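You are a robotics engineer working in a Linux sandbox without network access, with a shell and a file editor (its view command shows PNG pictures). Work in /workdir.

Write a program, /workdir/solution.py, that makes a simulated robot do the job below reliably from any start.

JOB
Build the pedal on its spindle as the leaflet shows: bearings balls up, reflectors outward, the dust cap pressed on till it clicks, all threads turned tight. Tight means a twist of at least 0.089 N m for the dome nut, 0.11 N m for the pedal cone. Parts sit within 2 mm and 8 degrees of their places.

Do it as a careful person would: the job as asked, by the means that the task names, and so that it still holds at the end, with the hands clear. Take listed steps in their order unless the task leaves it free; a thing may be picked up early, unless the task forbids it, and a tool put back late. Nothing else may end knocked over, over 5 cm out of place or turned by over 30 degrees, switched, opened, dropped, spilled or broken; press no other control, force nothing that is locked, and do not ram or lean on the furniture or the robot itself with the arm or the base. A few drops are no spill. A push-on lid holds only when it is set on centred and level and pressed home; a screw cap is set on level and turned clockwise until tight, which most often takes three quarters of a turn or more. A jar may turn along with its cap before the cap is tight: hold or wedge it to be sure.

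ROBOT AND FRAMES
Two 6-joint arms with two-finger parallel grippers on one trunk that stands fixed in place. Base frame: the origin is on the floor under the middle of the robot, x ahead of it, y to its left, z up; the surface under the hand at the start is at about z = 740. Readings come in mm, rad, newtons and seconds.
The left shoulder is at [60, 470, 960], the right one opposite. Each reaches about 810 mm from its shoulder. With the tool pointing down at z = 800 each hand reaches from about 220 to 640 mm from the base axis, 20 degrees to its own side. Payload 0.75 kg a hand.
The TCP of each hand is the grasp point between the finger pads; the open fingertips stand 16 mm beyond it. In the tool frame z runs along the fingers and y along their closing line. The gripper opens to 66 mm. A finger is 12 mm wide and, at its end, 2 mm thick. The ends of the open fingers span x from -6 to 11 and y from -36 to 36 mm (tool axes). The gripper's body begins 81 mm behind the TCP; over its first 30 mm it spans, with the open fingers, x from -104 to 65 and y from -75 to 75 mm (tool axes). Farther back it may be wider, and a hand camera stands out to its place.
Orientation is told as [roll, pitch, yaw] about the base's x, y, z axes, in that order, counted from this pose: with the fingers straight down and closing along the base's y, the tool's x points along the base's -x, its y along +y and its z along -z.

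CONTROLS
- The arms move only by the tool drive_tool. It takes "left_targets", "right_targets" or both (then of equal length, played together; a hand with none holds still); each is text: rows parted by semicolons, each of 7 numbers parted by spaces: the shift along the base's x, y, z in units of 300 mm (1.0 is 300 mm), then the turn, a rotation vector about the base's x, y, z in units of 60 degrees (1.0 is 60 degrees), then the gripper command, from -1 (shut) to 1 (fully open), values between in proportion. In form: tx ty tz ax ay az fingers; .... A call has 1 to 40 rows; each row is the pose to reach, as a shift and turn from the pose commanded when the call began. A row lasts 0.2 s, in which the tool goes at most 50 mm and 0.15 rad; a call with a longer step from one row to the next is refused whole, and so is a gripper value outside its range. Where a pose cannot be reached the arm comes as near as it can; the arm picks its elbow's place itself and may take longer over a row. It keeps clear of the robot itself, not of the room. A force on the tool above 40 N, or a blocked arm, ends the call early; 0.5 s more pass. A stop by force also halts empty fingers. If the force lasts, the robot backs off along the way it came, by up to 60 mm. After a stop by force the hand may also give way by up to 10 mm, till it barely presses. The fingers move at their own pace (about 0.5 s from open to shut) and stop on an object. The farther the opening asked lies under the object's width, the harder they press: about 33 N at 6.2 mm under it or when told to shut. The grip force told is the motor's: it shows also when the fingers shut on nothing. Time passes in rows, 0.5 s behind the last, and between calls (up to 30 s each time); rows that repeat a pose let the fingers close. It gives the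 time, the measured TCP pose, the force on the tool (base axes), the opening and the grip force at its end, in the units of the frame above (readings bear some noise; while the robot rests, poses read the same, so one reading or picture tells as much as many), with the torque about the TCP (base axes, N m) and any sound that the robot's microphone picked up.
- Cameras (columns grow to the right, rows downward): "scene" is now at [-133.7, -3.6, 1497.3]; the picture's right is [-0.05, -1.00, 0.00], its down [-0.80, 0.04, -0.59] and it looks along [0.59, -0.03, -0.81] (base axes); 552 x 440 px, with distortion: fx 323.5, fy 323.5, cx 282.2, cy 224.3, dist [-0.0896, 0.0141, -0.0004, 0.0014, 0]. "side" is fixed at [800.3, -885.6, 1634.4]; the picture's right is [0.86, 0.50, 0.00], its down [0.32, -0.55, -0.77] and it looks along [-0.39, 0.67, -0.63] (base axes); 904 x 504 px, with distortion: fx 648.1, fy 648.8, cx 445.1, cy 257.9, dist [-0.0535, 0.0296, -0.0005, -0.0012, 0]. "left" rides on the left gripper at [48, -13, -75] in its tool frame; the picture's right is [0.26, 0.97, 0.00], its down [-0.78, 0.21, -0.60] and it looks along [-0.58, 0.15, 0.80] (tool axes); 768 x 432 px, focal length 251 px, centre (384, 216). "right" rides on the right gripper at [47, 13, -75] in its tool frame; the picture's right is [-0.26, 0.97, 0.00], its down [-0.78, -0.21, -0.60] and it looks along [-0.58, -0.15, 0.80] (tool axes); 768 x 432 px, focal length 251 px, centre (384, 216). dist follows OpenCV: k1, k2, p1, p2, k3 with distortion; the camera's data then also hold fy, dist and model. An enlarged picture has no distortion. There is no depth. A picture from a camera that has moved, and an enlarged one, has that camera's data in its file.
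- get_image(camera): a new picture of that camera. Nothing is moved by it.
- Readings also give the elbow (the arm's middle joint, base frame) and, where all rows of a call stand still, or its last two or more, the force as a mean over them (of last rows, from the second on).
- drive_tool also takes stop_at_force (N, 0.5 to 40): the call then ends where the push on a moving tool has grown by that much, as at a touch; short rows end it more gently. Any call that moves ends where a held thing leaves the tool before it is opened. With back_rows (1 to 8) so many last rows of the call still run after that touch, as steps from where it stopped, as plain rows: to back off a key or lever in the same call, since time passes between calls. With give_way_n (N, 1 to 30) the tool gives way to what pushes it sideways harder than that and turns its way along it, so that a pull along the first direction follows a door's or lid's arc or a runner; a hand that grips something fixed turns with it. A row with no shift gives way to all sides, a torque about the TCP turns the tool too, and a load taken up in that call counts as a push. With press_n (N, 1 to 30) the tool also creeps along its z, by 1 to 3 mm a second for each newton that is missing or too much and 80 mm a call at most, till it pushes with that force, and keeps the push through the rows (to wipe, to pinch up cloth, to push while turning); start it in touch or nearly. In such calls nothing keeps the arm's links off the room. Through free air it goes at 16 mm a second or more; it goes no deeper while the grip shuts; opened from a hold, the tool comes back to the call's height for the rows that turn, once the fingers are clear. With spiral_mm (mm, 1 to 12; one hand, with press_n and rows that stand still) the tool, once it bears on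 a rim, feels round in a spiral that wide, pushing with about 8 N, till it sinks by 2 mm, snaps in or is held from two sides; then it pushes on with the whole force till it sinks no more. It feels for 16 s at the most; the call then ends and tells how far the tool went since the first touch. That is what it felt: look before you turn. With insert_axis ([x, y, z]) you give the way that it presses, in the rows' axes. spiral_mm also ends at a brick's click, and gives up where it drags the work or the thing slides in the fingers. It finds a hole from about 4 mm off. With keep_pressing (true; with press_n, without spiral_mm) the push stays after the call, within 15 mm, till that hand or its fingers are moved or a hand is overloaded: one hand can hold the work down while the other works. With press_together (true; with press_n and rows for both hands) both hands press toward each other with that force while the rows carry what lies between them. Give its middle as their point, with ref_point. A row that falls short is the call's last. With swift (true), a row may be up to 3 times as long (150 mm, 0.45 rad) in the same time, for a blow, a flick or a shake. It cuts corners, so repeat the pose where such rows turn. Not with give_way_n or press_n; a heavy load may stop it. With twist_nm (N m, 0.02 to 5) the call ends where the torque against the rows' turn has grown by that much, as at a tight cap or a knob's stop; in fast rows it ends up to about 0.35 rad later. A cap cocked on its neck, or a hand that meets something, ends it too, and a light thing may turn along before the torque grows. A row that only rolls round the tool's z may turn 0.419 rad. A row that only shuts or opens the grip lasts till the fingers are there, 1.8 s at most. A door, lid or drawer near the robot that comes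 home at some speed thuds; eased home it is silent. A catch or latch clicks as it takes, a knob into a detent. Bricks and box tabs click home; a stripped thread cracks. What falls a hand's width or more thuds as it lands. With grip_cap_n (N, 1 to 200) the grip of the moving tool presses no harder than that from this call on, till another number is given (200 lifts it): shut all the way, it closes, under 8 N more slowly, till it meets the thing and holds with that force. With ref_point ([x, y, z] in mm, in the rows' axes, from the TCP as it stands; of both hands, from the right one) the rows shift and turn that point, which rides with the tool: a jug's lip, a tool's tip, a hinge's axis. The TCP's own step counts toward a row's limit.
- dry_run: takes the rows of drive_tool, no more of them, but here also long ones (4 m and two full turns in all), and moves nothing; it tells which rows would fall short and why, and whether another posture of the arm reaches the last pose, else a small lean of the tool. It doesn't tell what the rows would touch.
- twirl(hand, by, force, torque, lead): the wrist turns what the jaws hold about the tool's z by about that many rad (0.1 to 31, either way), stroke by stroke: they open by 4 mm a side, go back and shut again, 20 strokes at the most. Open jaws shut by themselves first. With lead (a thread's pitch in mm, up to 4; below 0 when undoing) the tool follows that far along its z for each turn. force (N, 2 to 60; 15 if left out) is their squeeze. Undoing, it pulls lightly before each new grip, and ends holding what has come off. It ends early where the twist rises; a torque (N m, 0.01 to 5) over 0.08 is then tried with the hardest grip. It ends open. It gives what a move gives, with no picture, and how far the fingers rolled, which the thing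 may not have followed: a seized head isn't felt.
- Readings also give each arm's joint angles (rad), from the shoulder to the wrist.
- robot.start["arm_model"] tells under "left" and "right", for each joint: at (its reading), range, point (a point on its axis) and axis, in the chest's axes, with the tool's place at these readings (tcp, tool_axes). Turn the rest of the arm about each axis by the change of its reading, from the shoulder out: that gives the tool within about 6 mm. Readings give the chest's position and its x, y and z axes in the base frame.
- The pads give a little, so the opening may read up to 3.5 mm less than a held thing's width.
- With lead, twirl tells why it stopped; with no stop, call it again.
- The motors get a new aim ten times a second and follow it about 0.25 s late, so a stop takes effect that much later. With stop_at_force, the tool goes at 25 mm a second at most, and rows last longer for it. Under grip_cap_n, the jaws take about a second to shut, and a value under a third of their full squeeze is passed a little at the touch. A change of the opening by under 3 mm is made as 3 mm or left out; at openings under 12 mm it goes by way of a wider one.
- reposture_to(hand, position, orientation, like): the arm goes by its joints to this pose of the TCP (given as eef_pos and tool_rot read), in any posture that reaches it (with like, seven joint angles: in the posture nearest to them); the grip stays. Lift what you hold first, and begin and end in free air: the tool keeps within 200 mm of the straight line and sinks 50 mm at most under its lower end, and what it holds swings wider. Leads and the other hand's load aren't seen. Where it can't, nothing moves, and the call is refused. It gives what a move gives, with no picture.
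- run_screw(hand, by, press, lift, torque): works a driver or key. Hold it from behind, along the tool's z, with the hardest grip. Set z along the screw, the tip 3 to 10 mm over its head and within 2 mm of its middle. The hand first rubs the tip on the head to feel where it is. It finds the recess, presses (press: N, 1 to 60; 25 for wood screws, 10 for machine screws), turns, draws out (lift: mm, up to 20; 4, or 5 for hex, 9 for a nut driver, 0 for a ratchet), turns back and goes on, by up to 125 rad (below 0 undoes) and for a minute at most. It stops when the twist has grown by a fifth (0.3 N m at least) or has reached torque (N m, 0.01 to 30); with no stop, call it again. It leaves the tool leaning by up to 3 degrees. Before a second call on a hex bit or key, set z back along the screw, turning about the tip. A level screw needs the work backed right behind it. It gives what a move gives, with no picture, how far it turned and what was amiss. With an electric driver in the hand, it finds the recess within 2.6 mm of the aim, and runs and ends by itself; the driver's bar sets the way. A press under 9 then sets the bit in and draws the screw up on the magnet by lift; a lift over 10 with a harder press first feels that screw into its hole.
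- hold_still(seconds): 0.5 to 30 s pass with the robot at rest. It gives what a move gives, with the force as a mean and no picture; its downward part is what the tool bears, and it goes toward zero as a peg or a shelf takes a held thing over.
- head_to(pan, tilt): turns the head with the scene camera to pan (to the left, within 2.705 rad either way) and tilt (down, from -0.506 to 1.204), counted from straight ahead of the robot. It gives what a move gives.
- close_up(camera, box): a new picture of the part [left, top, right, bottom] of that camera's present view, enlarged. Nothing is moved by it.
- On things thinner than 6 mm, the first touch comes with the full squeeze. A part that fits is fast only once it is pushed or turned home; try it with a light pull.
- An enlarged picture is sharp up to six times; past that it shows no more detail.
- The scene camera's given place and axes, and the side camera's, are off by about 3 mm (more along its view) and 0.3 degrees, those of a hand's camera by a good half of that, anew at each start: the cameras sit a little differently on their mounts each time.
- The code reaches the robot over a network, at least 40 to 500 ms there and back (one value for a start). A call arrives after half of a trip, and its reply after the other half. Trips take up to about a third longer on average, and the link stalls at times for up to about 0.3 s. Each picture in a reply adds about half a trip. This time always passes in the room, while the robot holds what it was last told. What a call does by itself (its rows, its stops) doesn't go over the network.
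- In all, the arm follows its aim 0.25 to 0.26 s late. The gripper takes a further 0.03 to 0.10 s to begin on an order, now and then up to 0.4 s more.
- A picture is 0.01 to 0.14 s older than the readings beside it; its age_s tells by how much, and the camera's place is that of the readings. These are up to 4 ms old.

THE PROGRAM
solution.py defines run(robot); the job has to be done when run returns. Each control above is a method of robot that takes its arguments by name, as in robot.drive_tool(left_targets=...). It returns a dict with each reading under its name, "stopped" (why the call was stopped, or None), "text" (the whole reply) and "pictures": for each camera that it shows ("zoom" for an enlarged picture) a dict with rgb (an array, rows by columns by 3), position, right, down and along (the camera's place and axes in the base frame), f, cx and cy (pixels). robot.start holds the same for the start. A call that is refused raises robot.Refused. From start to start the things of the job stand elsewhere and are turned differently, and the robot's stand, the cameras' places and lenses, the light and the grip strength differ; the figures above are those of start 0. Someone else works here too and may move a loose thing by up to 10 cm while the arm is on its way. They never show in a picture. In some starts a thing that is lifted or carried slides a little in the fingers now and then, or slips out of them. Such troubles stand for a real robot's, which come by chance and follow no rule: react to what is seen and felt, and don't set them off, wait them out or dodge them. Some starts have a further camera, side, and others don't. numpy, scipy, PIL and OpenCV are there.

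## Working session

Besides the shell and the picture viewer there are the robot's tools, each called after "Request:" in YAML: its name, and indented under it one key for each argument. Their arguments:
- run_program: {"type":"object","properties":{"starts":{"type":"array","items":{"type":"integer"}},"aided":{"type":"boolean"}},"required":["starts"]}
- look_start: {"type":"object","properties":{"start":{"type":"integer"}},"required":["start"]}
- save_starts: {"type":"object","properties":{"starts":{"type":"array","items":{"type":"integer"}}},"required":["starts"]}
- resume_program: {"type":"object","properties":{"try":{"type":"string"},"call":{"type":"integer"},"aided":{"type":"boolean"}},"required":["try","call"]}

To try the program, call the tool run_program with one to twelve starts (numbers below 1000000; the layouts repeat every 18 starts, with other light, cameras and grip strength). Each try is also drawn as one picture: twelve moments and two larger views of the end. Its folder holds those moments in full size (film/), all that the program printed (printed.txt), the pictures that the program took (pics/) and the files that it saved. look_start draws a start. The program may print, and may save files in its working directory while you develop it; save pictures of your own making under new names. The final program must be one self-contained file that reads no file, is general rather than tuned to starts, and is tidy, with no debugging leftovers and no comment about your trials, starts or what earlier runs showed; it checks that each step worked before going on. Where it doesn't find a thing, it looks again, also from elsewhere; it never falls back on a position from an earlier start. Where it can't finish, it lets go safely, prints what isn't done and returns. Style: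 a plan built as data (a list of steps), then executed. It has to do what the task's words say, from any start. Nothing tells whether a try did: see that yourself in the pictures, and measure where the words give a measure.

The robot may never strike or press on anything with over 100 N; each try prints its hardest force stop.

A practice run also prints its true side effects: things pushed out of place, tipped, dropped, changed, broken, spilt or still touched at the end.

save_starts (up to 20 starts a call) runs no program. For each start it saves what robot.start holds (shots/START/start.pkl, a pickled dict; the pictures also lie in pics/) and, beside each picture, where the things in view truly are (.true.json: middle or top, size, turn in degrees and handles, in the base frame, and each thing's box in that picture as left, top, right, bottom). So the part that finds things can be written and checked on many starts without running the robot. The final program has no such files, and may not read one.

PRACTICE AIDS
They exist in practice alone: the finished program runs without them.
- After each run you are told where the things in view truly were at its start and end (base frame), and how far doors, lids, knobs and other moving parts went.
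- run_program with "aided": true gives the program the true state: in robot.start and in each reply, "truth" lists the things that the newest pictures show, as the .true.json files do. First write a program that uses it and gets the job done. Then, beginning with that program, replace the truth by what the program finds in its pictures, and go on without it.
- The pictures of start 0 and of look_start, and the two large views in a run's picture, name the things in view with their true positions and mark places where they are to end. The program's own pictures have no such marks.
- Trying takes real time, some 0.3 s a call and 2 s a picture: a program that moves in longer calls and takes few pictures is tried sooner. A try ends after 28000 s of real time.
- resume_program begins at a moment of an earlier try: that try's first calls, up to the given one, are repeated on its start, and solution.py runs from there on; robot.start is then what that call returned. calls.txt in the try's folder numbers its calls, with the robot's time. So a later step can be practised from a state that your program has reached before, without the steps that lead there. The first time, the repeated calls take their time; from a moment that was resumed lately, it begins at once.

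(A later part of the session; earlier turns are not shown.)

```bash
cd /workdir && cat src/10_geometry.py src/20_shape.py src/25_models.py
```

```text
"""Builds the bicycle pedal on its spindle.

Things are found by fitting models of their edges to the pictures. The two mats and the jig
serve as landmarks that tell where a hand really is, and each part is steered onto its place by
eye. Lengths are in mm and angles in rad; a pose is a 4 x 4 matrix.
"""
import itertools
from dataclasses import dataclass, field

import cv2
import numpy as np
from scipy.linalg import block_diag
from scipy.spatial import ConvexHull
from scipy.spatial.transform import Rotation

# ---------------------------------------------------------------- geometry

UP = np.array([0.0, 0.0, 1.0])
TOOL_DOWN = np.diag([-1.0, 1.0, -1.0])
DEG = np.pi / 180
norm = np.linalg.norm


def unit(v):
    return v / np.maximum(norm(v, axis=-1, keepdims=True), 1e-9)


def turn(vector):
    return cv2.Rodrigues(np.asarray(vector, float))[0]


def turn_vector(matrix):
    return Rotation.from_matrix(matrix).as_rotvec()


def rx(a):
    c, s = np.cos(a), np.sin(a)
    return np.array([[1, 0, 0], [0, c, -s], [0, s, c]])


def ry(a):
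    c, s = np.cos(a), np.sin(a)
    return np.array([[c, 0, s], [0, 1, 0], [-s, 0, c]])


def rz(a):
    c, s = np.cos(a), np.sin(a)
    return np.array([[c, -s, 0], [s, c, 0], [0, 0, 1]])


def pose(place=(0, 0, 0), axes=None):
    result = np.eye(4)
    result[:3, 3] = place
    if axes is not None:
        result[:3, :3] = axes
    return result


def upright(x, y, z, yaw=0.0):
    return pose((x, y, z), rz(yaw))


def inverse(frame):
    return pose(-frame[:3, :3].T @ frame[:3, 3], frame[:3, :3].T)


def carry(frame, points):
    """Points of a frame, told in its parent's axes."""
    return np.asarray(points, float) @ frame[:3, :3].T + frame[:3, 3]


def nudged(frame, twist):
    """The frame shifted by twist[:3] and turned about its own origin by twist[3:]."""
    return pose(frame[:3, 3] + twist[:3], turn(twist[3:]) @ frame[:3, :3])


def shifted(frame, shift):
    return pose(frame[:3, 3] + shift, frame[:3, :3])


def raised(frame, height):
    return shifted(frame, height * UP)


def difference(frame, origin):
    """The twist that nudges origin into frame."""
    return np.r_[frame[:3, 3] - origin[:3, 3], turn_vector(frame[:3, :3] @ origin[:3, :3].T)]


def yaw_of(frame):
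    return np.arctan2(frame[1, 0] - frame[0, 1], frame[0, 0] + frame[1, 1])


def tilt_of(frame):
    return np.arccos(np.clip(frame[2, 2], -1, 1))


def wrap(angle, period=2 * np.pi):
    return (angle + period / 2) % period - period / 2


def heading(angle):
    return np.array([np.cos(angle), np.sin(angle), 0.0])


def tool_axes(azimuth, lean=0.0):
    """Fingers down and closing level; they lean toward the azimuth, away from the camera."""
    return rz(azimuth) @ ry(-lean) @ TOOL_DOWN


# ---------------------------------------------------------------- shapes

class Shape:
    """A rigid thing as edge samples, round outlines, coloured face samples and convex solids."""

    def __init__(self, step):
        self.step = step
        self.edges = np.zeros((0, 14))      # point, tangent, two face normals, rounding, weight
        self.rods = np.zeros((0, 6))        # point on an upright axis, radius, slope, weight
        self.balls = []
        self.faces = np.zeros((0, 7))       # point, normal, material
        self.solids = []                    # half spaces n . p <= d
        self.corners = np.zeros((0, 3))

    def _count(self, length, least=2):
        return max(least, int(length / self.step + 0.37))

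    def _add_edges(self, points, tangents, first, second, rounding, weight):
        if weight > 0:
            columns = [np.broadcast_to(np.asarray(c, float), points.shape) for c in (points, tangents, first, second)]
            extra = np.broadcast_to([rounding, weight], (len(points), 2))
            self.edges = np.vstack([self.edges, np.hstack(columns + [extra])])

    def line(self, start, end, first=UP, second=UP, rounding=0.0, weight=1.0):
        start, end = np.array(start, float), np.array(end, float)
        length = max(norm(end - start), 1e-6)
        count = self._count(length)
        margin = min(0.3, (rounding + 0.4) / length)
        shares = margin + (1 - 2 * margin) * (np.arange(count) + 0.5) / count
        self._add_edges(start + np.outer(shares, end - start), unit(end - start), first, second, rounding, weight)
        return self

    def circle(self, x, y, z, radius, slopes=(90, 90), weight=1.0, arc=(0, 360), rounding=0.0):
        """A level circle between two faces whose normals rise by the slopes (degrees) from outward."""
        span = (arc[1] - arc[0]) * DEG
        count = self._count(span * radius, int(3 * span))
        angles = arc[0] * DEG + span * (np.arange(count) + 0.5) / count
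        out = np.c_[np.cos(angles), np.sin(angles), np.zeros(count)]
        normals = [out * np.cos(s * DEG) + UP * np.sin(s * DEG) for s in slopes]
        self._add_edges([x, y, z] + radius * out, np.cross(UP, out), *normals, rounding, weight)
        return self

    def rod(self, x, y, low, high, radius, weight=1.0, top_radius=None):
        count = self._count(high - low)
        shares = (np.arange(count) + 0.5) / count
        growth = 0 if top_radius is None else top_radius - radius
        rows = [[x, y, low + s * (high - low), radius + s * growth, growth / (high - low), weight] for s in shares]
        self.rods = np.vstack([self.rods, rows])
        return self

    def ball(self, x, y, z, radius, above):
        self.balls.append((np.array([x, y, z], float), radius, above))
        return self

    def patch(self, points, normal, material):
        points = np.array(points, float).reshape(-1, 3)
        rows = np.c_[points, np.broadcast_to(normal, points.shape), np.full(len(points), material)]
        self.faces = np.vstack([self.faces, rows])
        return self

    def ring_patch(self, x, y, z, radius, material, slope=90, count=12):
        out = np.array([heading(a) for a in np.arange(count) * 2 * np.pi / count])
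        return self.patch([x, y, z] + radius * out, out * np.cos(slope * DEG) + UP * np.sin(slope * DEG), material)

    def solid(self, outline, low, high):
        """An upright convex prism; the outline runs counter-clockwise."""
        outline = np.array(outline, float)
        sides = unit(np.roll(outline, -1, 0) - outline)
        normals = np.c_[sides[:, 1], -sides[:, 0]]
        planes = np.c_[normals, np.zeros(len(sides)), np.sum(normals * outline, 1)]
        self.solids.append(np.vstack([planes, [0, 0, 1, high], [0, 0, -1, -low]]))
        self.corners = np.vstack([self.corners] + [np.c_[outline, np.full(len(outline), z)] for z in (low, high)])
        return self

    def hull(self, points):
        self.solids.append(np.unique(ConvexHull(points).equations.round(6), axis=0) * [1, 1, 1, -1])
        self.corners = np.vstack([self.corners, points])
        return self

    def drum(self, x, y, low, high, radius):
        return self.solid(polygon(x, y, radius, 12), low, high)

    def prism(self, outline, low, high, rounding=0.0, weights=(1.0, 1.0, 1.0), solid=True):
        """An upright prism with its bottom, side and top edges."""
        outline = np.array(outline, float)
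        following = np.roll(outline, -1, 0)
        sides = unit(following - outline)
        normals = np.c_[sides[:, 1], -sides[:, 0], np.zeros(len(sides))]
        for a, b, normal, before in zip(outline, following, normals, np.roll(normals, 1, 0)):
            self.line([*a, low], [*b, low], normal, -UP, rounding, weights[0])
            self.line([*a, low], [*a, high], normal, before, rounding, weights[1])
            self.line([*a, high], [*b, high], normal, UP, rounding, weights[2])
        return self.solid(outline, low, high) if solid else self

    def lathe(self, x, y, profile, weights):
        """A turned body; the profile lists (radius, z) up its outside, and each corner has a weight."""
        steps = np.diff(np.array(profile, float), axis=0)
        slopes = [-90] + list(np.degrees(np.arctan2(-steps[:, 0], steps[:, 1]))) + [90]
        for (radius, z), below, above, weight in zip(profile, slopes, slopes[1:], weights):
            self.circle(x, y, z, radius, (below, above), weight)
        for (r0, z0), (r1, z1) in zip(profile, profile[1:]):
            if z1 - z0 > 1.3:
                self.rod(x, y, z0, z1, r0, top_radius=r1)
            if z1 > z0:
                self.drum(x, y, z0, z1, min(r0, r1))
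        return self

    def outline(self, eye):
        """Points, tangents and weights of the edges that face an eye (in the shape's axes)."""
        e = self.edges
        points, tangents, first, second = e[:, 0:3], e[:, 3:6], e[:, 6:9], e[:, 9:12]
        rays = unit(eye - points)
        facing = [np.sum(rays * n, 1) > 0.02 for n in (first, second)]
        contour = facing[0] != facing[1]
        across = unit(np.cross(tangents, rays))
        across *= np.sign(np.sum(across * (first + second), 1))[:, None]
        points = points + e[:, 12:13] * (across - first - second)
        weights = e[:, 13] * np.where(contour | (facing[0] & (e[:, 12] == 0)), 1.0, 0.0)
        found = [(points, tangents, weights)]
        if len(self.rods):
            centres, radii, slopes = self.rods[:, :3], self.rods[:, 3], self.rods[:, 4]
            rays = eye - centres
            cosine = (radii + slopes * rays[:, 2]) / np.maximum(norm(rays[:, :2], axis=1), 1e-6)
            for side in (1, -1):
                angles = np.arctan2(rays[:, 1], rays[:, 0]) + side * np.arccos(np.clip(cosine, -1, 1))
                out = np.c_[np.cos(angles), np.sin(angles), np.zeros(len(angles))]
                found.append((centres + radii[:, None] * out, unit(UP + slopes[:, None] * out),
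                              self.rods[:, 5] * (abs(cosine) < 0.9)))
        for centre, radius, above in self.balls:
            ray, share = unit(eye - centre), radius / norm(eye - centre)
            u = unit(np.cross(ray, [0.3, 0.9, 0.01]))
            angles = np.arange(24)[:, None] * np.pi / 12
            out = np.cos(angles) * u + np.sin(angles) * np.cross(ray, u)
            points = centre + radius * (share * ray + np.sqrt(1 - share ** 2) * out)
            found.append((points, np.cross(ray, out), 1.0 * (points[:, 2] > above)))
        return [np.concatenate(column) for column in zip(*found)]

    def hides(self, points, eye, skin=0.45):
        """Which points lie behind this shape from the eye (all in the shape's axes)."""
        hidden = np.zeros(len(points), bool)
        if not self.solids:
            return hidden
        centre = (self.corners.min(0) + self.corners.max(0)) / 2
        rays = eye - points
        share = np.clip(np.sum((centre - points) * rays, 1) / np.sum(rays * rays, 1), 0, 1)
        near = np.flatnonzero(norm(points + share[:, None] * rays - centre, axis=1) < norm(self.corners - centre, axis=1).max())
        for planes in self.solids if len(near) else []:
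            room = planes[:, 3] - skin - points[near] @ planes[:, :3].T
            rate = rays[near] @ planes[:, :3].T
            crossing = room / np.where(abs(rate) < 1e-9, 1e-9, rate)
            enter = np.where(rate <= -1e-9, crossing, 0).max(1)
            leave = np.where(rate > -1e-9, crossing, 1).min(1)
            hidden[near[np.maximum(enter, 0) < np.minimum(leave, 1)]] = True
        return hidden

    def gap(self, points):
        """About how far each point (in the shape's axes) lies outside the shape."""
        return np.min([(points @ p[:, :3].T - p[:, 3]).max(1) for p in self.solids], axis=0)


def polygon(x, y, radius, count, phase=0.0):
    return [[x, y] + radius * heading(phase + 2 * np.pi * k / count)[:2] for k in range(count)]


def rectangle(x, y, length, width):
    return [(x + i * length / 2, y + j * width / 2) for i, j in ((-1, -1), (1, -1), (1, 1), (-1, 1))]


@dataclass(eq=False)
class Body:
    """A shape at a pose. A body with a spread, the covariance of its pose, is free in a fit."""
    shape: Shape
    pose: np.ndarray
    spread: np.ndarray = None
    name: str = ""
    support: float = 0.0

    def moved(self, frame=None, spread=None):
        return Body(self.shape, self.pose if frame is None else frame, spread, self.name, self.support)

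    def hides(self, points, eye):
        back = inverse(self.pose)
        return self.shape.hides(carry(back, points), carry(back, eye))

    def gap(self, points):
        return self.shape.gap(carry(inverse(self.pose), points))

    @property
    def place(self):
        return self.pose[:3, 3]


# ---------------------------------------------------------------- the kit

RED, GREEN, BLUE, BRASS, AMBER, STEEL, BLACK, CREAM, WOOD = range(9)
MAT_HEIGHT = 9.0
STUD_OFFSET = 32.0


def mat_shape(length, width, pegs):
    """A mat with its pegs (x, y, radius, height). Its origin is in the middle of its top."""
    shape = Shape(7.0).prism(rectangle(0, 0, length, width), -MAT_HEIGHT, 0, 1.0, (0.3, 0, 1))
    for x, y, radius, height in pegs:
        shape.lathe(x, y, [(radius, 0), (radius, height - 0.8), (radius - 0.8, height)], (0.15, 0.2, 0))
    return shape


def small_mat_shape(length=249.6, width=189.6, nut1=(-92.0, -3.0), nut2=(-42.0, -3.0), cone=(80.0, -3.0), cap=(-60.0, 57.0),
                    nut_peg=(2.5, 5.0), cone_peg=(3.6, 5.5), cap_peg=(11.0, 3.7)):
    return mat_shape(length, width, [(*nut1, *nut_peg), (*nut2, *nut_peg), (*cone, *cone_peg), (*cap, *cap_peg)])


def large_mat_shape(length=249.6, width=189.6, block1=(28.0, -45.0), block2=(92.0, -45.0), barrel=(40.0, 55.0),
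                    block_peg=(2.6, 15.5), barrel_peg=(4.5, 15.5), stand=(-62.0, 55.0, 80.0, 25.5, 10.0)):
    shape = mat_shape(length, width, [(*block1, *block_peg), (*block2, *block_peg), (*barrel, *barrel_peg)])
    return shape.prism(rectangle(*stand[:4]), 0, stand[4], 0, (0.3, 0, 0.5))


def jig_shape(length=130.0, width=96.0, height=21.8, label=(-39.0, 62.5, 11.3), cradle=(32.0, 12.0, 40.2), bed=42.0, lip=(3.6, 46.7),
              collar=(10.6, 33.7), shaft=(4.95, 115.0), tip=(4.0, 2.95, 129.0)):
    shape = Shape(4.0).prism(rectangle(0, 0, length, width), 0, height, 1.5, (0.2, 0.5, 1))
    shape.prism(rectangle(0, *label), height, height, 0, (0, 0, 1), solid=False)
    for x in (-cradle[0], cradle[0]):
        shape.prism(rectangle(x, 0, *cradle[1:]), height, bed, 0.8, (0.3, 0.7, 1))
        for side in (-1, 1):
            shape.prism(rectangle(x, side * (cradle[2] - lip[0]) / 2, cradle[1], lip[0]), bed - 1, lip[1], 0.8, (0, 0.3, 0.7))
    shape.lathe(0, 0, [(collar[0], collar[1] - 2), collar], (0, 1.5))
    return shape.lathe(0, 0, [(shaft[0], collar[1]), shaft, (tip[0], shaft[1] + 1), (tip[0], tip[2] - 1), tip[1:]], (0.5, 0, 0, 0.5, 1))


def seal_shape(radius=12.0, hole=5.3, height=3.0, bevel=0.4):
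    shape = Shape(2.0).lathe(0, 0, [(radius - bevel, 0), (radius, bevel), (radius, height - bevel), (radius - bevel, height)], (0, 1, 1, 0.3))
    return shape.circle(0, 0, height - bevel + 0.3, hole).ring_patch(0, 0, height, 9, BLUE)


def bearing_shape(radius=10.43, hole=5.2, cage=3.65):
    shape = Shape(2.0).lathe(0, 0, [(radius, 0), (radius, cage)], (0.7, 1))
    return shape.circle(0, 0, cage, hole, weight=1.5)


def washer_shape(radius=7.96, hole=3.39, height=1.6):
    return Shape(1.5).lathe(0, 0, [(radius, 0), (radius, height)], (0.1, 1)).circle(0, 0, height, hole).ring_patch(0, 0, height, 5.7, STEEL)


def nut_shape(corner=7.55, hexagon=7.95, dome=6.22, centre=7.7):
    shape = Shape(1.5).prism(polygon(0, 0, corner, 6, np.pi / 6), 0, hexagon, 0, (0.7, 0.5, 1))
    return shape.ball(0, 0, centre, dome, hexagon).drum(0, 0, hexagon, centre + 0.5 * dome, 0.87 * dome).drum(0, 0, hexagon, centre + 0.85 * dome, 0.55 * dome)


def cone_shape(radius=10.7, face=10.25, hole=4.28, height=9.2, bevel=0.67):
    shape = Shape(1.8).lathe(0, 0, [(face, 0), (radius, bevel), (radius, height - bevel), (face, height)], (0.6, 1, 1, 0.6))
    shape.circle(0, 0, height, hole, weight=2).circle(0, 0, 0, hole, (-90, -90), 2)
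    return shape.ring_patch(0, 0, height, 7.2, STEEL).ring_patch(0, 0, 0, 7.2, STEEL, -90)


def cap_shape(radius=14.74, face=12.76, side=17.0, height=19.0):
    shape = Shape(2.0).lathe(0, 0, [(radius, 0), (radius, side), (face, height)], (0.7, 1, 0.7))
    return shape.ring_patch(0, 0, height, 9, BLACK).ring_patch(0, 0, side / 2, radius, BLACK, 0)


def barrel_shape(radius=8.94, hole=5.4, height=66.0, bevel=0.45, mouth=0.8):
    shape = Shape(2.0).lathe(0, 0, [(radius, 0), (radius, height - bevel), (radius - bevel, height)], (0.7, 2, 0))
    shape.solids.pop()
    return shape.circle(0, 0, height - mouth, hole, weight=2).ring_patch(0, 0, height, 7.3, STEEL)


def block_shape(back=-11.0, front=13.9, width=24.0, height=66.0, hole=3.34, slot=(7.07, 12.0, 14.1), mouth=9.6):
    """Its origin is under the hole, and its slot faces +x."""
    w, (floor, lip, s), m = width / 2, slot, mouth / 2
    half = [(back, -w), (front, -w), (front, -m), (lip, -m), (lip, -s / 2), (floor, -s / 2)]
    shape = Shape(2.0).prism(rectangle((back + front) / 2, 0, front - back, width), 0, height, 0, (0.7, 0.4, 0))
    shape.prism(half + [(x, -y) for x, y in half[::-1]], height, height, 0, (0, 0, 1.3), solid=False)
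    return shape.circle(0, 0, height, hole, weight=1.5)


def reflector_shape(thickness=3.85, width=12.7, height=60.0):
    return Shape(2.0).prism(rectangle(0, 0, thickness, width), 0, height, 0, (1.5, 0.6, 2))


def strip_shape(straight, radius, thickness, hole):
    """The round-ended strip of both end plates."""
    shape = Shape(2.5)
    for z, slopes, up in ((0, (-90, 0), -UP), (thickness, (0, 90), UP)):
        for side in (-1, 1):
            shape.line((-straight, side * radius, z), (straight, side * radius, z), (0, side, 0), up, weight=1 if z else 0.3)
            shape.circle(side * straight, 0, z, radius, slopes, 1 if z else 0.3, (-90 * side, -90 * side + 180))
        shape.circle(0, 0, z, hole, (slopes[0] + slopes[1],) * 2, 1.5)
    ends = [[side * straight, 0] + radius * heading(a - side * np.pi / 2)[:2] for side in (1, -1) for a in np.linspace(0, np.pi, 7)]
    return shape.solid(ends, 0, thickness)


def studded_plate_shape(straight=31.9, radius=15.7, thickness=3.0, hole=5.26, offset=32.0, stud=2.95, face=2.0, height=80.6, tab=(32.0, 13.7, 14.0, 2.0, 6.5)):
    shape = strip_shape(straight, radius, thickness, hole)
    for side in (-1, 1):
        shape.lathe(side * offset, 0, [(stud, thickness), (stud, height - 0.8), (face, height)], (0.3, 0.5, 0.7))
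        for edge in (-1, 1):
            shape.prism(rectangle(side * tab[0], edge * tab[1], *tab[2:4]), thickness, tab[4], 0, (0, 0, 0.3))
    return shape


def outer_plate_shape(straight=31.9, radius=15.7, thickness=3.0, hole=5.26, offset=32.0, eye=3.25, cup=(12.6, 11.0, 6.7)):
    shape = strip_shape(straight, radius, thickness, hole)
    for side in (-1, 1):
        shape.circle(side * offset, 0, thickness, eye, weight=1.5)
    return shape.circle(0, 0, cup[2], cup[0], weight=0.4).circle(0, 0, cup[2], cup[1], weight=0.4).circle(0, 0, thickness, cup[0], (0, 0), 0.4)


def finger_shape(side=1, tip=(-1.2, 8.5, 0.0, 1.5, 16.0), back=(-11.0, 3.0), front=(22.0, 3.0, 20.0)):
    """One finger in the tool's axes, as it stands when the gripper is shut."""
    def spots(*rows):
        return np.array(rows, float) * [1, side, 1]

    x0, x1, y0, y1, z = tip
    end = spots((x0, y0, z), (x1, y0, z), (x1, y1, z), (x0, y1, z))
    knee = spots((*back, -43), (*front[:2], -43), (front[0], front[2], -43), (back[0], front[2], -43))
    root = spots(*itertools.product((-12, 30), (3, 24), (-53, -82)))
    inward, outward = spots((0, -1, 0), (0, 0.95, 0.3))
    shape = Shape(1.5).hull(np.vstack([end, knee])).hull(np.vstack([knee, root]))
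    shape.line(end[0], end[1], inward, UP, weight=3).line(end[0], knee[0], inward, (-0.99, 0, 0.16))
    return shape.line(end[2], knee[2], outward, (0.97, 0, 0.22)).line(end[1], knee[1], inward, (0.97, 0, 0.22), weight=0.2)
```

```bash
cd /workdir && cat src/30_fit.py src/40_arm.py
```

```text
# ---------------------------------------------------------------- fitting shapes to pictures

class Picture:
    """An undistorted picture with maps of its edges."""

    def __init__(self, data):
        self.rgb, self.f, self.centre = data["rgb"], data["f"], np.array([data["cx"], data["cy"]])
        self.size = np.array(self.rgb.shape[1::-1])
        u, _, vt = np.linalg.svd(np.array([data["right"], data["down"], data["along"]]).T)
        self.told = pose(data["position"], u @ vt)
        self.light = np.log(self.rgb.astype(np.float32) + 20)
        self.tensor = self._tensor(self.light, 1.1)
        self.responses = {}

    @staticmethod
    def _tensor(light, blur):
        smooth = cv2.GaussianBlur(light, (0, 0), blur)
        gx, gy = (cv2.Sobel(smooth, cv2.CV_32F, i, 1 - i, scale=1 / 8) for i in (1, 0))
        return np.dstack([(gx * gx).sum(2), (gx * gy).sum(2), (gy * gy).sum(2)])

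    @staticmethod
    def _strength(tensor, nx, ny):
        """The contrast of edges whose normal is near (nx, ny)."""
        across = tensor[..., 0] * nx * nx + 2 * tensor[..., 1] * nx * ny + tensor[..., 2] * ny * ny
        along = tensor[..., 0] + tensor[..., 2] - across
        return np.sqrt(np.maximum(across - 5 * along, 0))

    def project(self, points):
        """Pixels of points in the camera's axes."""
        return self.f * points[..., :2] / np.maximum(points[..., 2:], 1e-3) + self.centre

    def ray(self, pixels):
        pixels = np.asarray(pixels, float)
        return np.concatenate([(pixels - self.centre) / self.f, np.ones(pixels.shape[:-1] + (1,))], -1)

    def shows(self, pixels, margin=3):
        return np.all((pixels > margin) & (pixels < self.size - 1 - margin), axis=-1)

    def crossings(self, pixels, normals, reach, keep=5):
        """Offsets along the normals, and clearness from 0 to 1, of the best edges near each pixel."""
        offsets = np.arange(-reach - 1, reach + 2, dtype=float)
        tangents = normals[:, ::-1] * [1, -1]
        tensor = 0
        for aside in (-2, 0, 2):
            spots = (pixels + aside * tangents)[:, None] + offsets[:, None] * normals[:, None]
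            tensor = tensor + cv2.remap(self.tensor, spots.astype(np.float32), None, cv2.INTER_LINEAR) / 3
        profile = self._strength(tensor, normals[:, :1], normals[:, 1:])
        before, here, after = profile[:, :-2], profile[:, 1:-1], profile[:, 2:]
        clear = np.where((here > before) & (here >= after), here ** 2 / (here ** 2 + 0.03 ** 2), 0)
        fine = offsets[1:-1] + np.clip(0.5 * (after - before) / np.maximum(2 * here - before - after, 1e-6), -0.5, 0.5)
        best = np.argsort(-clear * np.exp(-0.5 * (fine / reach) ** 2), axis=1)[:, :keep]
        return np.take_along_axis(fine, best, 1), np.take_along_axis(clear, best, 1)

    def response(self, shrink):
        """For eight directions, how much an edge near each pixel of a shrunken picture stands out."""
        if shrink not in self.responses:
            small = cv2.resize(self.light, None, fx=1 / shrink, fy=1 / shrink, interpolation=cv2.INTER_AREA)
            tensor, layers = self._tensor(small, 0.8), []
            for angle in np.arange(8) * np.pi / 8:
                strength = self._strength(tensor, float(np.cos(angle)), float(np.sin(angle)))
                clear = strength ** 2 / (strength ** 2 + (0.04 * shrink ** 0.5) ** 2)
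                layers.append(cv2.GaussianBlur(clear, (0, 0), 0.8) - 0.5 * cv2.GaussianBlur(clear, (0, 0), 5))
            self.responses[shrink] = np.pad(layers, ((0, 0), (1, 1), (1, 1)))
        return self.responses[shrink]


@dataclass(eq=False)
class Sight:
    """Pictures taken from one camera pose, with the bodies that ride along and block the view."""
    pictures: list
    pose: np.ndarray
    spread: np.ndarray = None
    riders: list = field(default_factory=list)

    def samples(self, body, picture, others=()):
        """The body's edge samples in plain view: points, pixels, pixel normals and weights."""
        eye = self.pose[:3, 3]
        points, tangents, weights = body.shape.outline(carry(inverse(body.pose), eye))
        points, tangents = carry(body.pose, points), tangents @ body.pose[:3, :3].T
        back = inverse(self.pose)
        local = carry(back, points)
        pixels = picture.project(local)
        chosen = np.flatnonzero((weights > 0) & (local[:, 2] > 12) & picture.shows(pixels))
        chosen = chosen[~self.hidden(points[chosen], [body, *others])]
        along = picture.project(carry(back, points[chosen] + 0.1 * tangents[chosen])) - pixels[chosen]
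        weights = weights[chosen] * np.minimum(1, norm(along, axis=1) * 10 * body.shape.step / 4)
        return points[chosen], pixels[chosen], unit(along)[:, ::-1] * [1, -1], weights, chosen

    def hidden(self, points, bodies):
        hidden = np.zeros(len(points), bool)
        for body in {id(b): b for b in bodies}.values():
            hidden |= body.hides(points, self.pose[:3, 3])
        local = carry(inverse(self.pose), points)
        for rider in self.riders:
            hidden |= rider.hides(local, np.zeros(3))
        return hidden

    def pixel_rates(self, picture, points):
        """How the pixels of points move as the points move: N x 2 x 3."""
        local = carry(inverse(self.pose), points)
        axes = self.pose[:3, :3].T
        return picture.f / local[:, 2, None, None] * (axes[:2] - (local[:, :2] / local[:, 2:])[:, :, None] * axes[2])

    def on_level(self, picture, pixels, z):
        """Where the pixels' rays meet the height z."""
        rays = picture.ray(pixels) @ self.pose[:3, :3].T
        return self.pose[:3, 3] + rays * ((z - self.pose[2, 3]) / np.minimum(rays[..., 2:], -1e-3))


def doubt(across, up, tilt, yaw):
    """The covariance of a pose that may be off by so many mm and degrees."""
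    return np.diag(np.maximum([across, across, up, tilt * DEG, tilt * DEG, yaw * DEG], 1e-4) ** 2)


def doubt_at(covariance, lever):
    """A pose's covariance, told for an origin that lies farther on by the lever."""
    shift = np.eye(6)
    shift[:3, 3:] = np.cross(lever, np.eye(3))
    return shift @ covariance @ shift.T


def twist_rates(rates, points, origin):
    """Extends rates by a point's shift to rates by a twist about the origin."""
    arms = (points - origin).reshape(len(points), *[1] * (rates.ndim - 2), 3)
    return np.concatenate([rates, np.cross(arms, rates)], -1)


def fit(sights, bodies, others=(), reaches=(12, 6, 3), priors=None):
    """Refines the sights and bodies that have a spread, and rates each body's support from 0 to 1.

    Returns the covariance of each of them.
    """
    free = [item for item in [*sights, *bodies] if item.spread is not None]
    column = {item: 6 * k for k, item in enumerate(free)}
    means = {item: (priors or {}).get(item, item.pose) for item in free}
    stiffness = block_diag(np.zeros((0, 0)), *[np.linalg.inv(item.spread) for item in free])
    everything = [*bodies, *others]
    system = stiffness
    for reach in reaches:
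        blocks = []
        for sight, (index, body) in itertools.product(sights, enumerate(bodies)):
            for picture in sight.pictures:
                points, pixels, normals, weights, _ = sight.samples(body, picture, everything)
                if len(points):
                    slopes = np.einsum("ni,nij->nj", normals, sight.pixel_rates(picture, points))
                    rows = np.zeros((len(points), len(stiffness)))
                    for item, sign in ((body, 1), (sight, -1)):
                        if item in column:
                            rows[:, column[item]:column[item] + 6] = sign * twist_rates(slopes, points, item.pose[:3, 3])
                    blocks.append((rows, weights, np.full(len(points), index), *picture.crossings(pixels, normals, reach)))
        if not blocks:
            for body in bodies:
                body.support = 0.0
            break
        rows, weights, owners, offsets, clear = (np.concatenate(part) for part in zip(*blocks))
        drift = np.concatenate([difference(item.pose, means[item]) for item in free] + [np.zeros(0)])
        step = np.zeros(len(stiffness))
        for width in np.geomspace(reach / 2, max(reach / 5, 1.0), 6):
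            odds = clear * np.exp(-0.5 * ((offsets - (rows @ step)[:, None]) / width) ** 2)
            total = odds.sum(1) + 1e-9
            trust = weights * total / (total + 0.25) / (4 * max(width, 1.5) ** 2)
            system = rows.T @ (rows * trust[:, None]) + stiffness
            step = np.linalg.solve(system, rows.T @ (trust * (odds * offsets).sum(1) / total) - stiffness @ drift)
        for item, k in column.items():
            item.pose = nudged(item.pose, step[k:k + 6])
        match = (np.sqrt(clear) * np.exp(-0.5 * ((offsets - (rows @ step)[:, None]) / 1.8) ** 2)).max(1)
        for index, body in enumerate(bodies):
            mine = weights * (owners == index)
            body.support = float(mine @ match / (mine.sum() + 2))
    covariance = np.linalg.inv(system)
    return {item: covariance[k:k + 6, k:k + 6] for item, k in column.items()}


def search(sight, bodies, mover, others=(), count=2500, keep=3):
    """Likely poses of the mover, a body or the sight itself, within about twice its spread."""
    random = np.random.default_rng(0)
    origin, layers = mover.pose[:3, 3], []
    for picture in sight.pictures:
        found = [sight.samples(body, picture, [*bodies, *others])[:4] for body in bodies]
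        points, pixels, normals, weights = (np.concatenate(part) for part in zip(*found))
        if len(points) > 5:
            some = slice(None, None, 1 + len(points) // 260)
            rates = twist_rates(sight.pixel_rates(picture, points[some]), points[some], origin)
            bins = np.round(np.arctan2(normals[some, 1], normals[some, 0]) * 8 / np.pi).astype(int) % 8
            layers.append((picture, pixels[some], rates * (-1 if mover is sight else 1), bins, weights[some]))
    if not layers:
        return [mover.pose]
    stiffness = np.linalg.inv(mover.spread)
    metric = sum(np.einsum("nij,nik->jk", rates, rates) / len(rates) for _, _, rates, _, _ in layers) / len(layers)
    travel = np.sqrt(np.trace(metric @ mover.spread))

    def rate(twists, shrink):
        total = -0.012 * np.sum(twists @ stiffness * twists, 1)
        for picture, pixels, rates, bins, weights in layers:
            response = picture.response(shrink)
            spots = (pixels.ravel() + twists @ rates.reshape(-1, 6).T).reshape(len(twists), -1, 2)
            spots = np.clip((spots + 0.5) / shrink + 1, 0, np.array(response.shape[:0:-1]) - 1).astype(int)
            total = total + response[bins, spots[..., 1], spots[..., 0]] @ weights / weights.sum() / len(layers)
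        return total

    def distinct(twists, scores, number, apart):
        chosen = []
        for k in np.argsort(-scores)[:400]:
            if all((twists[k] - c) @ metric @ (twists[k] - c) > apart ** 2 for c in chosen):
                chosen.append(twists[k])
                if len(chosen) == number:
                    break
        return np.array(chosen)

    shrink = 4 if travel > 30 else 2
    twists = 1.15 * random.normal(size=(count, 6)) @ np.linalg.cholesky(mover.spread).T
    twists[0] = 0
    for width in (2.5, 1.5, 0.9):
        seeds = distinct(twists, rate(twists, shrink), 12, 2.5 * shrink)
        jitter = np.linalg.cholesky(np.linalg.inv(metric / (0.6 * width * shrink) ** 2 + 4 * stiffness))
        twists = np.vstack([seeds, np.repeat(seeds, count // 30, 0) + random.normal(size=(len(seeds) * (count // 30), 6)) @ jitter.T])
    return [nudged(mover.pose, t) for t in distinct(twists, rate(twists, 2), keep, 2.5 * shrink)]


# ---------------------------------------------------------------- the arms

FLANGE = ry(-np.pi / 2) @ TOOL_DOWN
JOINT_LOW = np.array([-2.6, -1.2, 0.62, -1.5, 0.35, -2.85])
JOINT_HIGH = np.array([2.6, 1.16, 2.7, 1.5, 2.1, 2.85])
FULL_OPENING = 66.0
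FINGER_TIP = 16.0
FINGERS = {side: finger_shape(side) for side in (1, -1)}


class Trouble(Exception):
    """A step did not go as it should."""


class Linkage:
    """An arm's geometry, and a filter that learns how the real hand strays from the one it reads."""

    # joint offsets, sag under load, twist of the hand, shift of the table, twist at this posture
    SPREAD = np.r_[[0.025] * 6, [0.02] * 4, [1.5] * 3, [0.01] * 3, [4] * 3, [0.8] * 3, [0.005] * 3]

    def __init__(self, shoulder):
        self.shoulder = np.array(shoulder, float)
        self.errors = np.zeros(len(self.SPREAD))
        self.doubt = np.diag(self.SPREAD ** 2)
        self.posture = np.zeros(6)

    def forward(self, q):
        upper = rz(q[0]) @ ry(q[1])
        fore = upper @ ry(q[2] - np.pi / 2)
        hand = fore @ rx(q[3]) @ ry(q[4]) @ rx(q[5])
        return pose(self.shoulder + upper @ [60, 0, 300] + 300 * fore[:, 0] + 200 * hand[:, 0], hand @ FLANGE)

    def wrist(self, frame):
        return frame[:3, 3] - 200 * frame[:3, 2] - self.shoulder

    def joints(self, frame):
        wrist, upper = self.wrist(frame), np.hypot(60, 300)
        span, waist = norm(wrist), np.arctan2(wrist[1], wrist[0])
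        rise = np.arcsin(wrist[2] / span)
        upper_rise = rise + np.arccos(min(1, (upper ** 2 + span ** 2 - 300 ** 2) / (2 * upper * span)))
        fore_rise = rise - np.arccos(min(1, (300 ** 2 + span ** 2 - upper ** 2) / (600 * span)))
        lift = np.arctan2(300, 60) - upper_rise
        m = (rz(waist) @ ry(-fore_rise)).T @ frame[:3, :3] @ FLANGE.T
        return np.array([waist, lift, np.pi / 2 - fore_rise - lift, np.arctan2(m[1, 0], -m[2, 0]),
                         np.arccos(np.clip(m[0, 0], -1, 1)), np.arctan2(m[0, 1], m[0, 2])])

    def jacobian(self, q, point=(0, 0, 0)):
        """The twist of a point of the hand for each joint's turn."""
        upper = rz(q[0]) @ ry(q[1])
        fore = upper @ ry(q[2] - np.pi / 2)
        hand, elbow = self.forward(q), self.shoulder + upper @ [60, 0, 300]
        axes = np.array([UP, upper[:, 1], upper[:, 1], fore[:, 0], fore @ rx(q[3])[:, 1], hand[:3, 2]])
        pivots = np.array([self.shoulder] * 2 + [elbow] + [elbow + 300 * fore[:, 0]] * 3)
        return np.c_[np.cross(axes, carry(hand, point) - pivots), axes].T

    def loads(self, q):
        """How hard gravity pulls at each joint, from about -1 to 1."""
        return -self.jacobian(q, (0, 0, -100))[2] / [500, 500, 300, 100, 100, 100]

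    def real(self, told, errors=None):
        e = self.errors if errors is None else errors
        q = self.joints(told)
        bent = self.forward(q + e[:6] + np.r_[0, e[6:10], 0] * self.loads(q)) @ inverse(self.forward(q)) @ told
        return nudged(shifted(bent @ nudged(np.eye(4), e[10:16]), e[16:19]), e[19:])

    def to_tell(self, real):
        told = real
        for _ in range(4):
            told = nudged(told, difference(real, self.real(told)))
        return told

    def _rates(self, told):
        here = self.real(told)
        return np.array([difference(self.real(told, self.errors + step), here) for step in np.diag(self.SPREAD / 100)]).T * 100 / self.SPREAD

    def foresee(self, told):
        """The real pose, and its covariance, after the arm has come to this reading."""
        q = self.joints(told)
        kept = np.r_[np.ones(19), np.full(6, np.exp(-0.05 - norm(q - self.posture)))]
        self.errors, self.posture = self.errors * kept, q
        self.doubt = self.doubt * np.outer(kept, kept) + np.diag((1 - kept ** 2) * self.SPREAD ** 2)
        rates = self._rates(told)
        return self.real(told), rates @ self.doubt @ rates.T

    def learn(self, told, real, covariance):
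        before = self.errors
        for _ in range(2):
            rates = self._rates(told)
            gain = self.doubt @ rates.T @ np.linalg.inv(rates @ self.doubt @ rates.T + covariance)
            self.errors = before + gain @ (difference(real, self.real(told)) + rates @ (self.errors - before))
        self.doubt = self.doubt - gain @ rates @ self.doubt

    def margin(self, real):
        """How far the joints stay from their limits when the hand is at this pose."""
        q = self.joints(self.to_tell(real))
        return min(np.min(q - JOINT_LOW), np.min(JOINT_HIGH - q))

    def eased(self, told, limit=590.0):
        """The pose, leant about the fingers as far as the arm needs to reach it."""
        for _ in range(40):
            wrist = self.wrist(told)
            if norm(wrist) <= limit + 0.5:
                break
            told = nudged(told, np.r_[0, 0, 0, unit(np.cross(told[:3, 2], wrist)) * min(0.1, (norm(wrist) - limit) / 200)])
        return told


class Arm:
    """Moves one arm. Its joints stick within a band about their aim, which each move allows for."""

    def __init__(self, robot, name):
        self.robot, self.name, self.side = robot, name, 1 if name == "left" else -1
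        self.linkage = Linkage((60, 470 * self.side, 960))
        self.reply = robot.start
        self.command = self.told
        self.told_mount = inverse(self.told) @ Picture(robot.start["pictures"][name]).told
        self.mount = self.told_mount
        self.opening = FULL_OPENING
        self.bias = np.zeros((2, 6))
        self.load = None

    def read(self, key):
        return np.array(self.reply[f"{self.name}_{key}"], float)

    @property
    def told(self):
        return pose(self.read("eef_pos"), Rotation.from_euler("xyz", self.read("tool_rot")).as_matrix() @ TOOL_DOWN)

    @property
    def q(self):
        return self.linkage.joints(self.told)

    @property
    def hand(self):
        return self.linkage.real(self.told)

    @property
    def gap(self):
        return float(self.read("finger_gap"))

    def fingers(self, gap=None):
        return [Body(shape, pose((0, side * (self.gap if gap is None else gap) / 2, 0))) for side, shape in FINGERS.items()]

    def park(self):
        self.command = pose((300, 480 * self.side, 1010), TOOL_DOWN)
        self.reply = self.robot.reposture_to(hand=self.name, position=list(self.command[:3, 3]), orientation=[0, 0, 0])

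    def drive(self, frames, **options):
        """Commands these poses in turn, and tells why the arm stopped early, if it did."""
        dense, last = [], self.command
        for frame in frames:
            step = difference(frame, last)
            count = int(max(norm(step[:3]) / 49, norm(step[3:]) / 0.147)) + 1
            dense += [nudged(last, step * (k + 1) / count) for k in range(count)]
            last = frame
        for first in range(0, len(dense), 40):
            chunk = dense[first:first + 40]
            rows = [[*difference(frame, self.command) / np.repeat([300, 60 * DEG], 3), 2 * self.opening / FULL_OPENING - 1] for frame in chunk]
            text = "; ".join(" ".join(f"{value:.6f}" for value in row) for row in rows)
            self.reply = self.robot.drive_tool(**{f"{self.name}_targets": text}, **options)
            self.command = self.told if "now the measured one" in self.reply["text"] else chunk[-1]
            if self.reply["stopped"]:
                return self.reply["stopped"]
        return None

    def lags(self, q):
        """How far each joint stands from its aim while it turns back (first row) and forward."""
        loads = self.linkage.loads(q)
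        middle = loads * [0, 0.028, 0.006, 0.004, 0.004, 0]
        half = [0.0022, 0.005, 0.009, 0.004, 0.0045, 0.0035] + abs(loads) * [0, 0.017, 0, 0, 0, 0]
        return middle + np.outer([1, -1], half) + self.bias

    def follow(self, path, free=True, **options):
        """Takes the joints along the path. A joint that is to stay is aimed at the middle of its band."""
        path = np.vstack([self.q, path])
        ways = np.clip(np.diff(path, axis=0) / 0.0003, -1, 1)
        if len(path) > 2:
            ways = np.vstack([0.8 * ways[0], ways])
        aims = [q - (self.lags(q) * [1 - way, 1 + way]).sum(0) / 2 for q, way in zip(path[-len(ways):], ways)]
        stopped = self.drive([self.linkage.forward(q) for q in aims], **options)
        if free and not stopped:
            miss = np.clip(self.q - path[-1], -0.008, 0.008)
            self.bias = 0.97 * self.bias + 0.25 * miss * [ways[-1] == -1, ways[-1] == 1]
        return stopped

    def travel(self, *goals):
        """A quick move through free air by way of these poses."""
        linkage, path = self.linkage, [self.q]
        for goal in goals:
            start, end = path[-1], linkage.joints(linkage.eased(linkage.to_tell(goal)))
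            frames = linkage.forward(start), linkage.forward(end)
            count = int(max(norm(frames[1][:3, 3] - frames[0][:3, 3]) / 32, max(abs(end - start)) / 0.13)) + 1
            for share in np.arange(1, count + 1) / count:
                frame = linkage.forward(start + share * (end - start))
                frame[:3, 3] = frames[0][:3, 3] + share * (frames[1][:3, 3] - frames[0][:3, 3])
                path.append(linkage.joints(linkage.eased(frame, 594)))
        path.insert(-1, 0.2 * path[-2] + 0.8 * path[-1])
        return self.follow(path[1:])

    def glide(self, goal, pace=5.0, **options):
        """A slow, straight move; the pace is in mm a row."""
        start = self.hand
        way = difference(goal, start)
        count = int(max(norm(way[:3]), 150 * norm(way[3:])) / pace) + 1
        frames = [nudged(start, way * (k + 1) / count) for k in range(count)]
        return self.follow([self.linkage.joints(self.linkage.eased(self.linkage.to_tell(frame), 597)) for frame in frames], **options)

    def miss(self, goal, point):
        """The twist about a point of the hand that would bring the hand to the goal."""
        return difference(goal @ pose(point), self.hand @ pose(point))

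    def trim(self, twist, point, tolerance, **options):
        """One small step with as few joints as will do, since each that moves adds its own scatter."""
        q = self.q
        rates, wanted = self.linkage.jacobian(q, point) / tolerance[:, None], twist / tolerance
        options_ = []
        for count in range(1, 7):
            for chosen in map(list, itertools.combinations(range(6), count)):
                step = np.zeros(6)
                step[chosen] = np.linalg.lstsq(rates[:, chosen], wanted, rcond=None)[0]
                options_.append((np.sum((rates @ step - wanted) ** 2) + 0.45 * count, step))
        return self.follow([q + min(options_, key=lambda option: option[0])[1]], **options)

    def settle(self, goal, point=(0, 0, FINGER_TIP), across=0.6, up=0.8, tilt=0.8, tries=14):
        """Steps until a point of the hand is where the goal puts it."""
        tolerance = np.array([across, across, up, tilt * DEG, tilt * DEG, 0.7 * DEG])
        for attempt in range(tries):
            twist = self.miss(goal, point)
            shares = twist / tolerance
            if max(norm(shares[:2]), abs(shares[2]), norm(shares[3:])) < 1 + 0.05 * attempt:
                return True
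            if self.trim(twist, point, tolerance):
                break
        return False

    def set_fingers(self, opening, force=200):
        self.opening = float(np.clip(opening, 0, FULL_OPENING))
        return self.drive([self.command], grip_cap_n=force)
```

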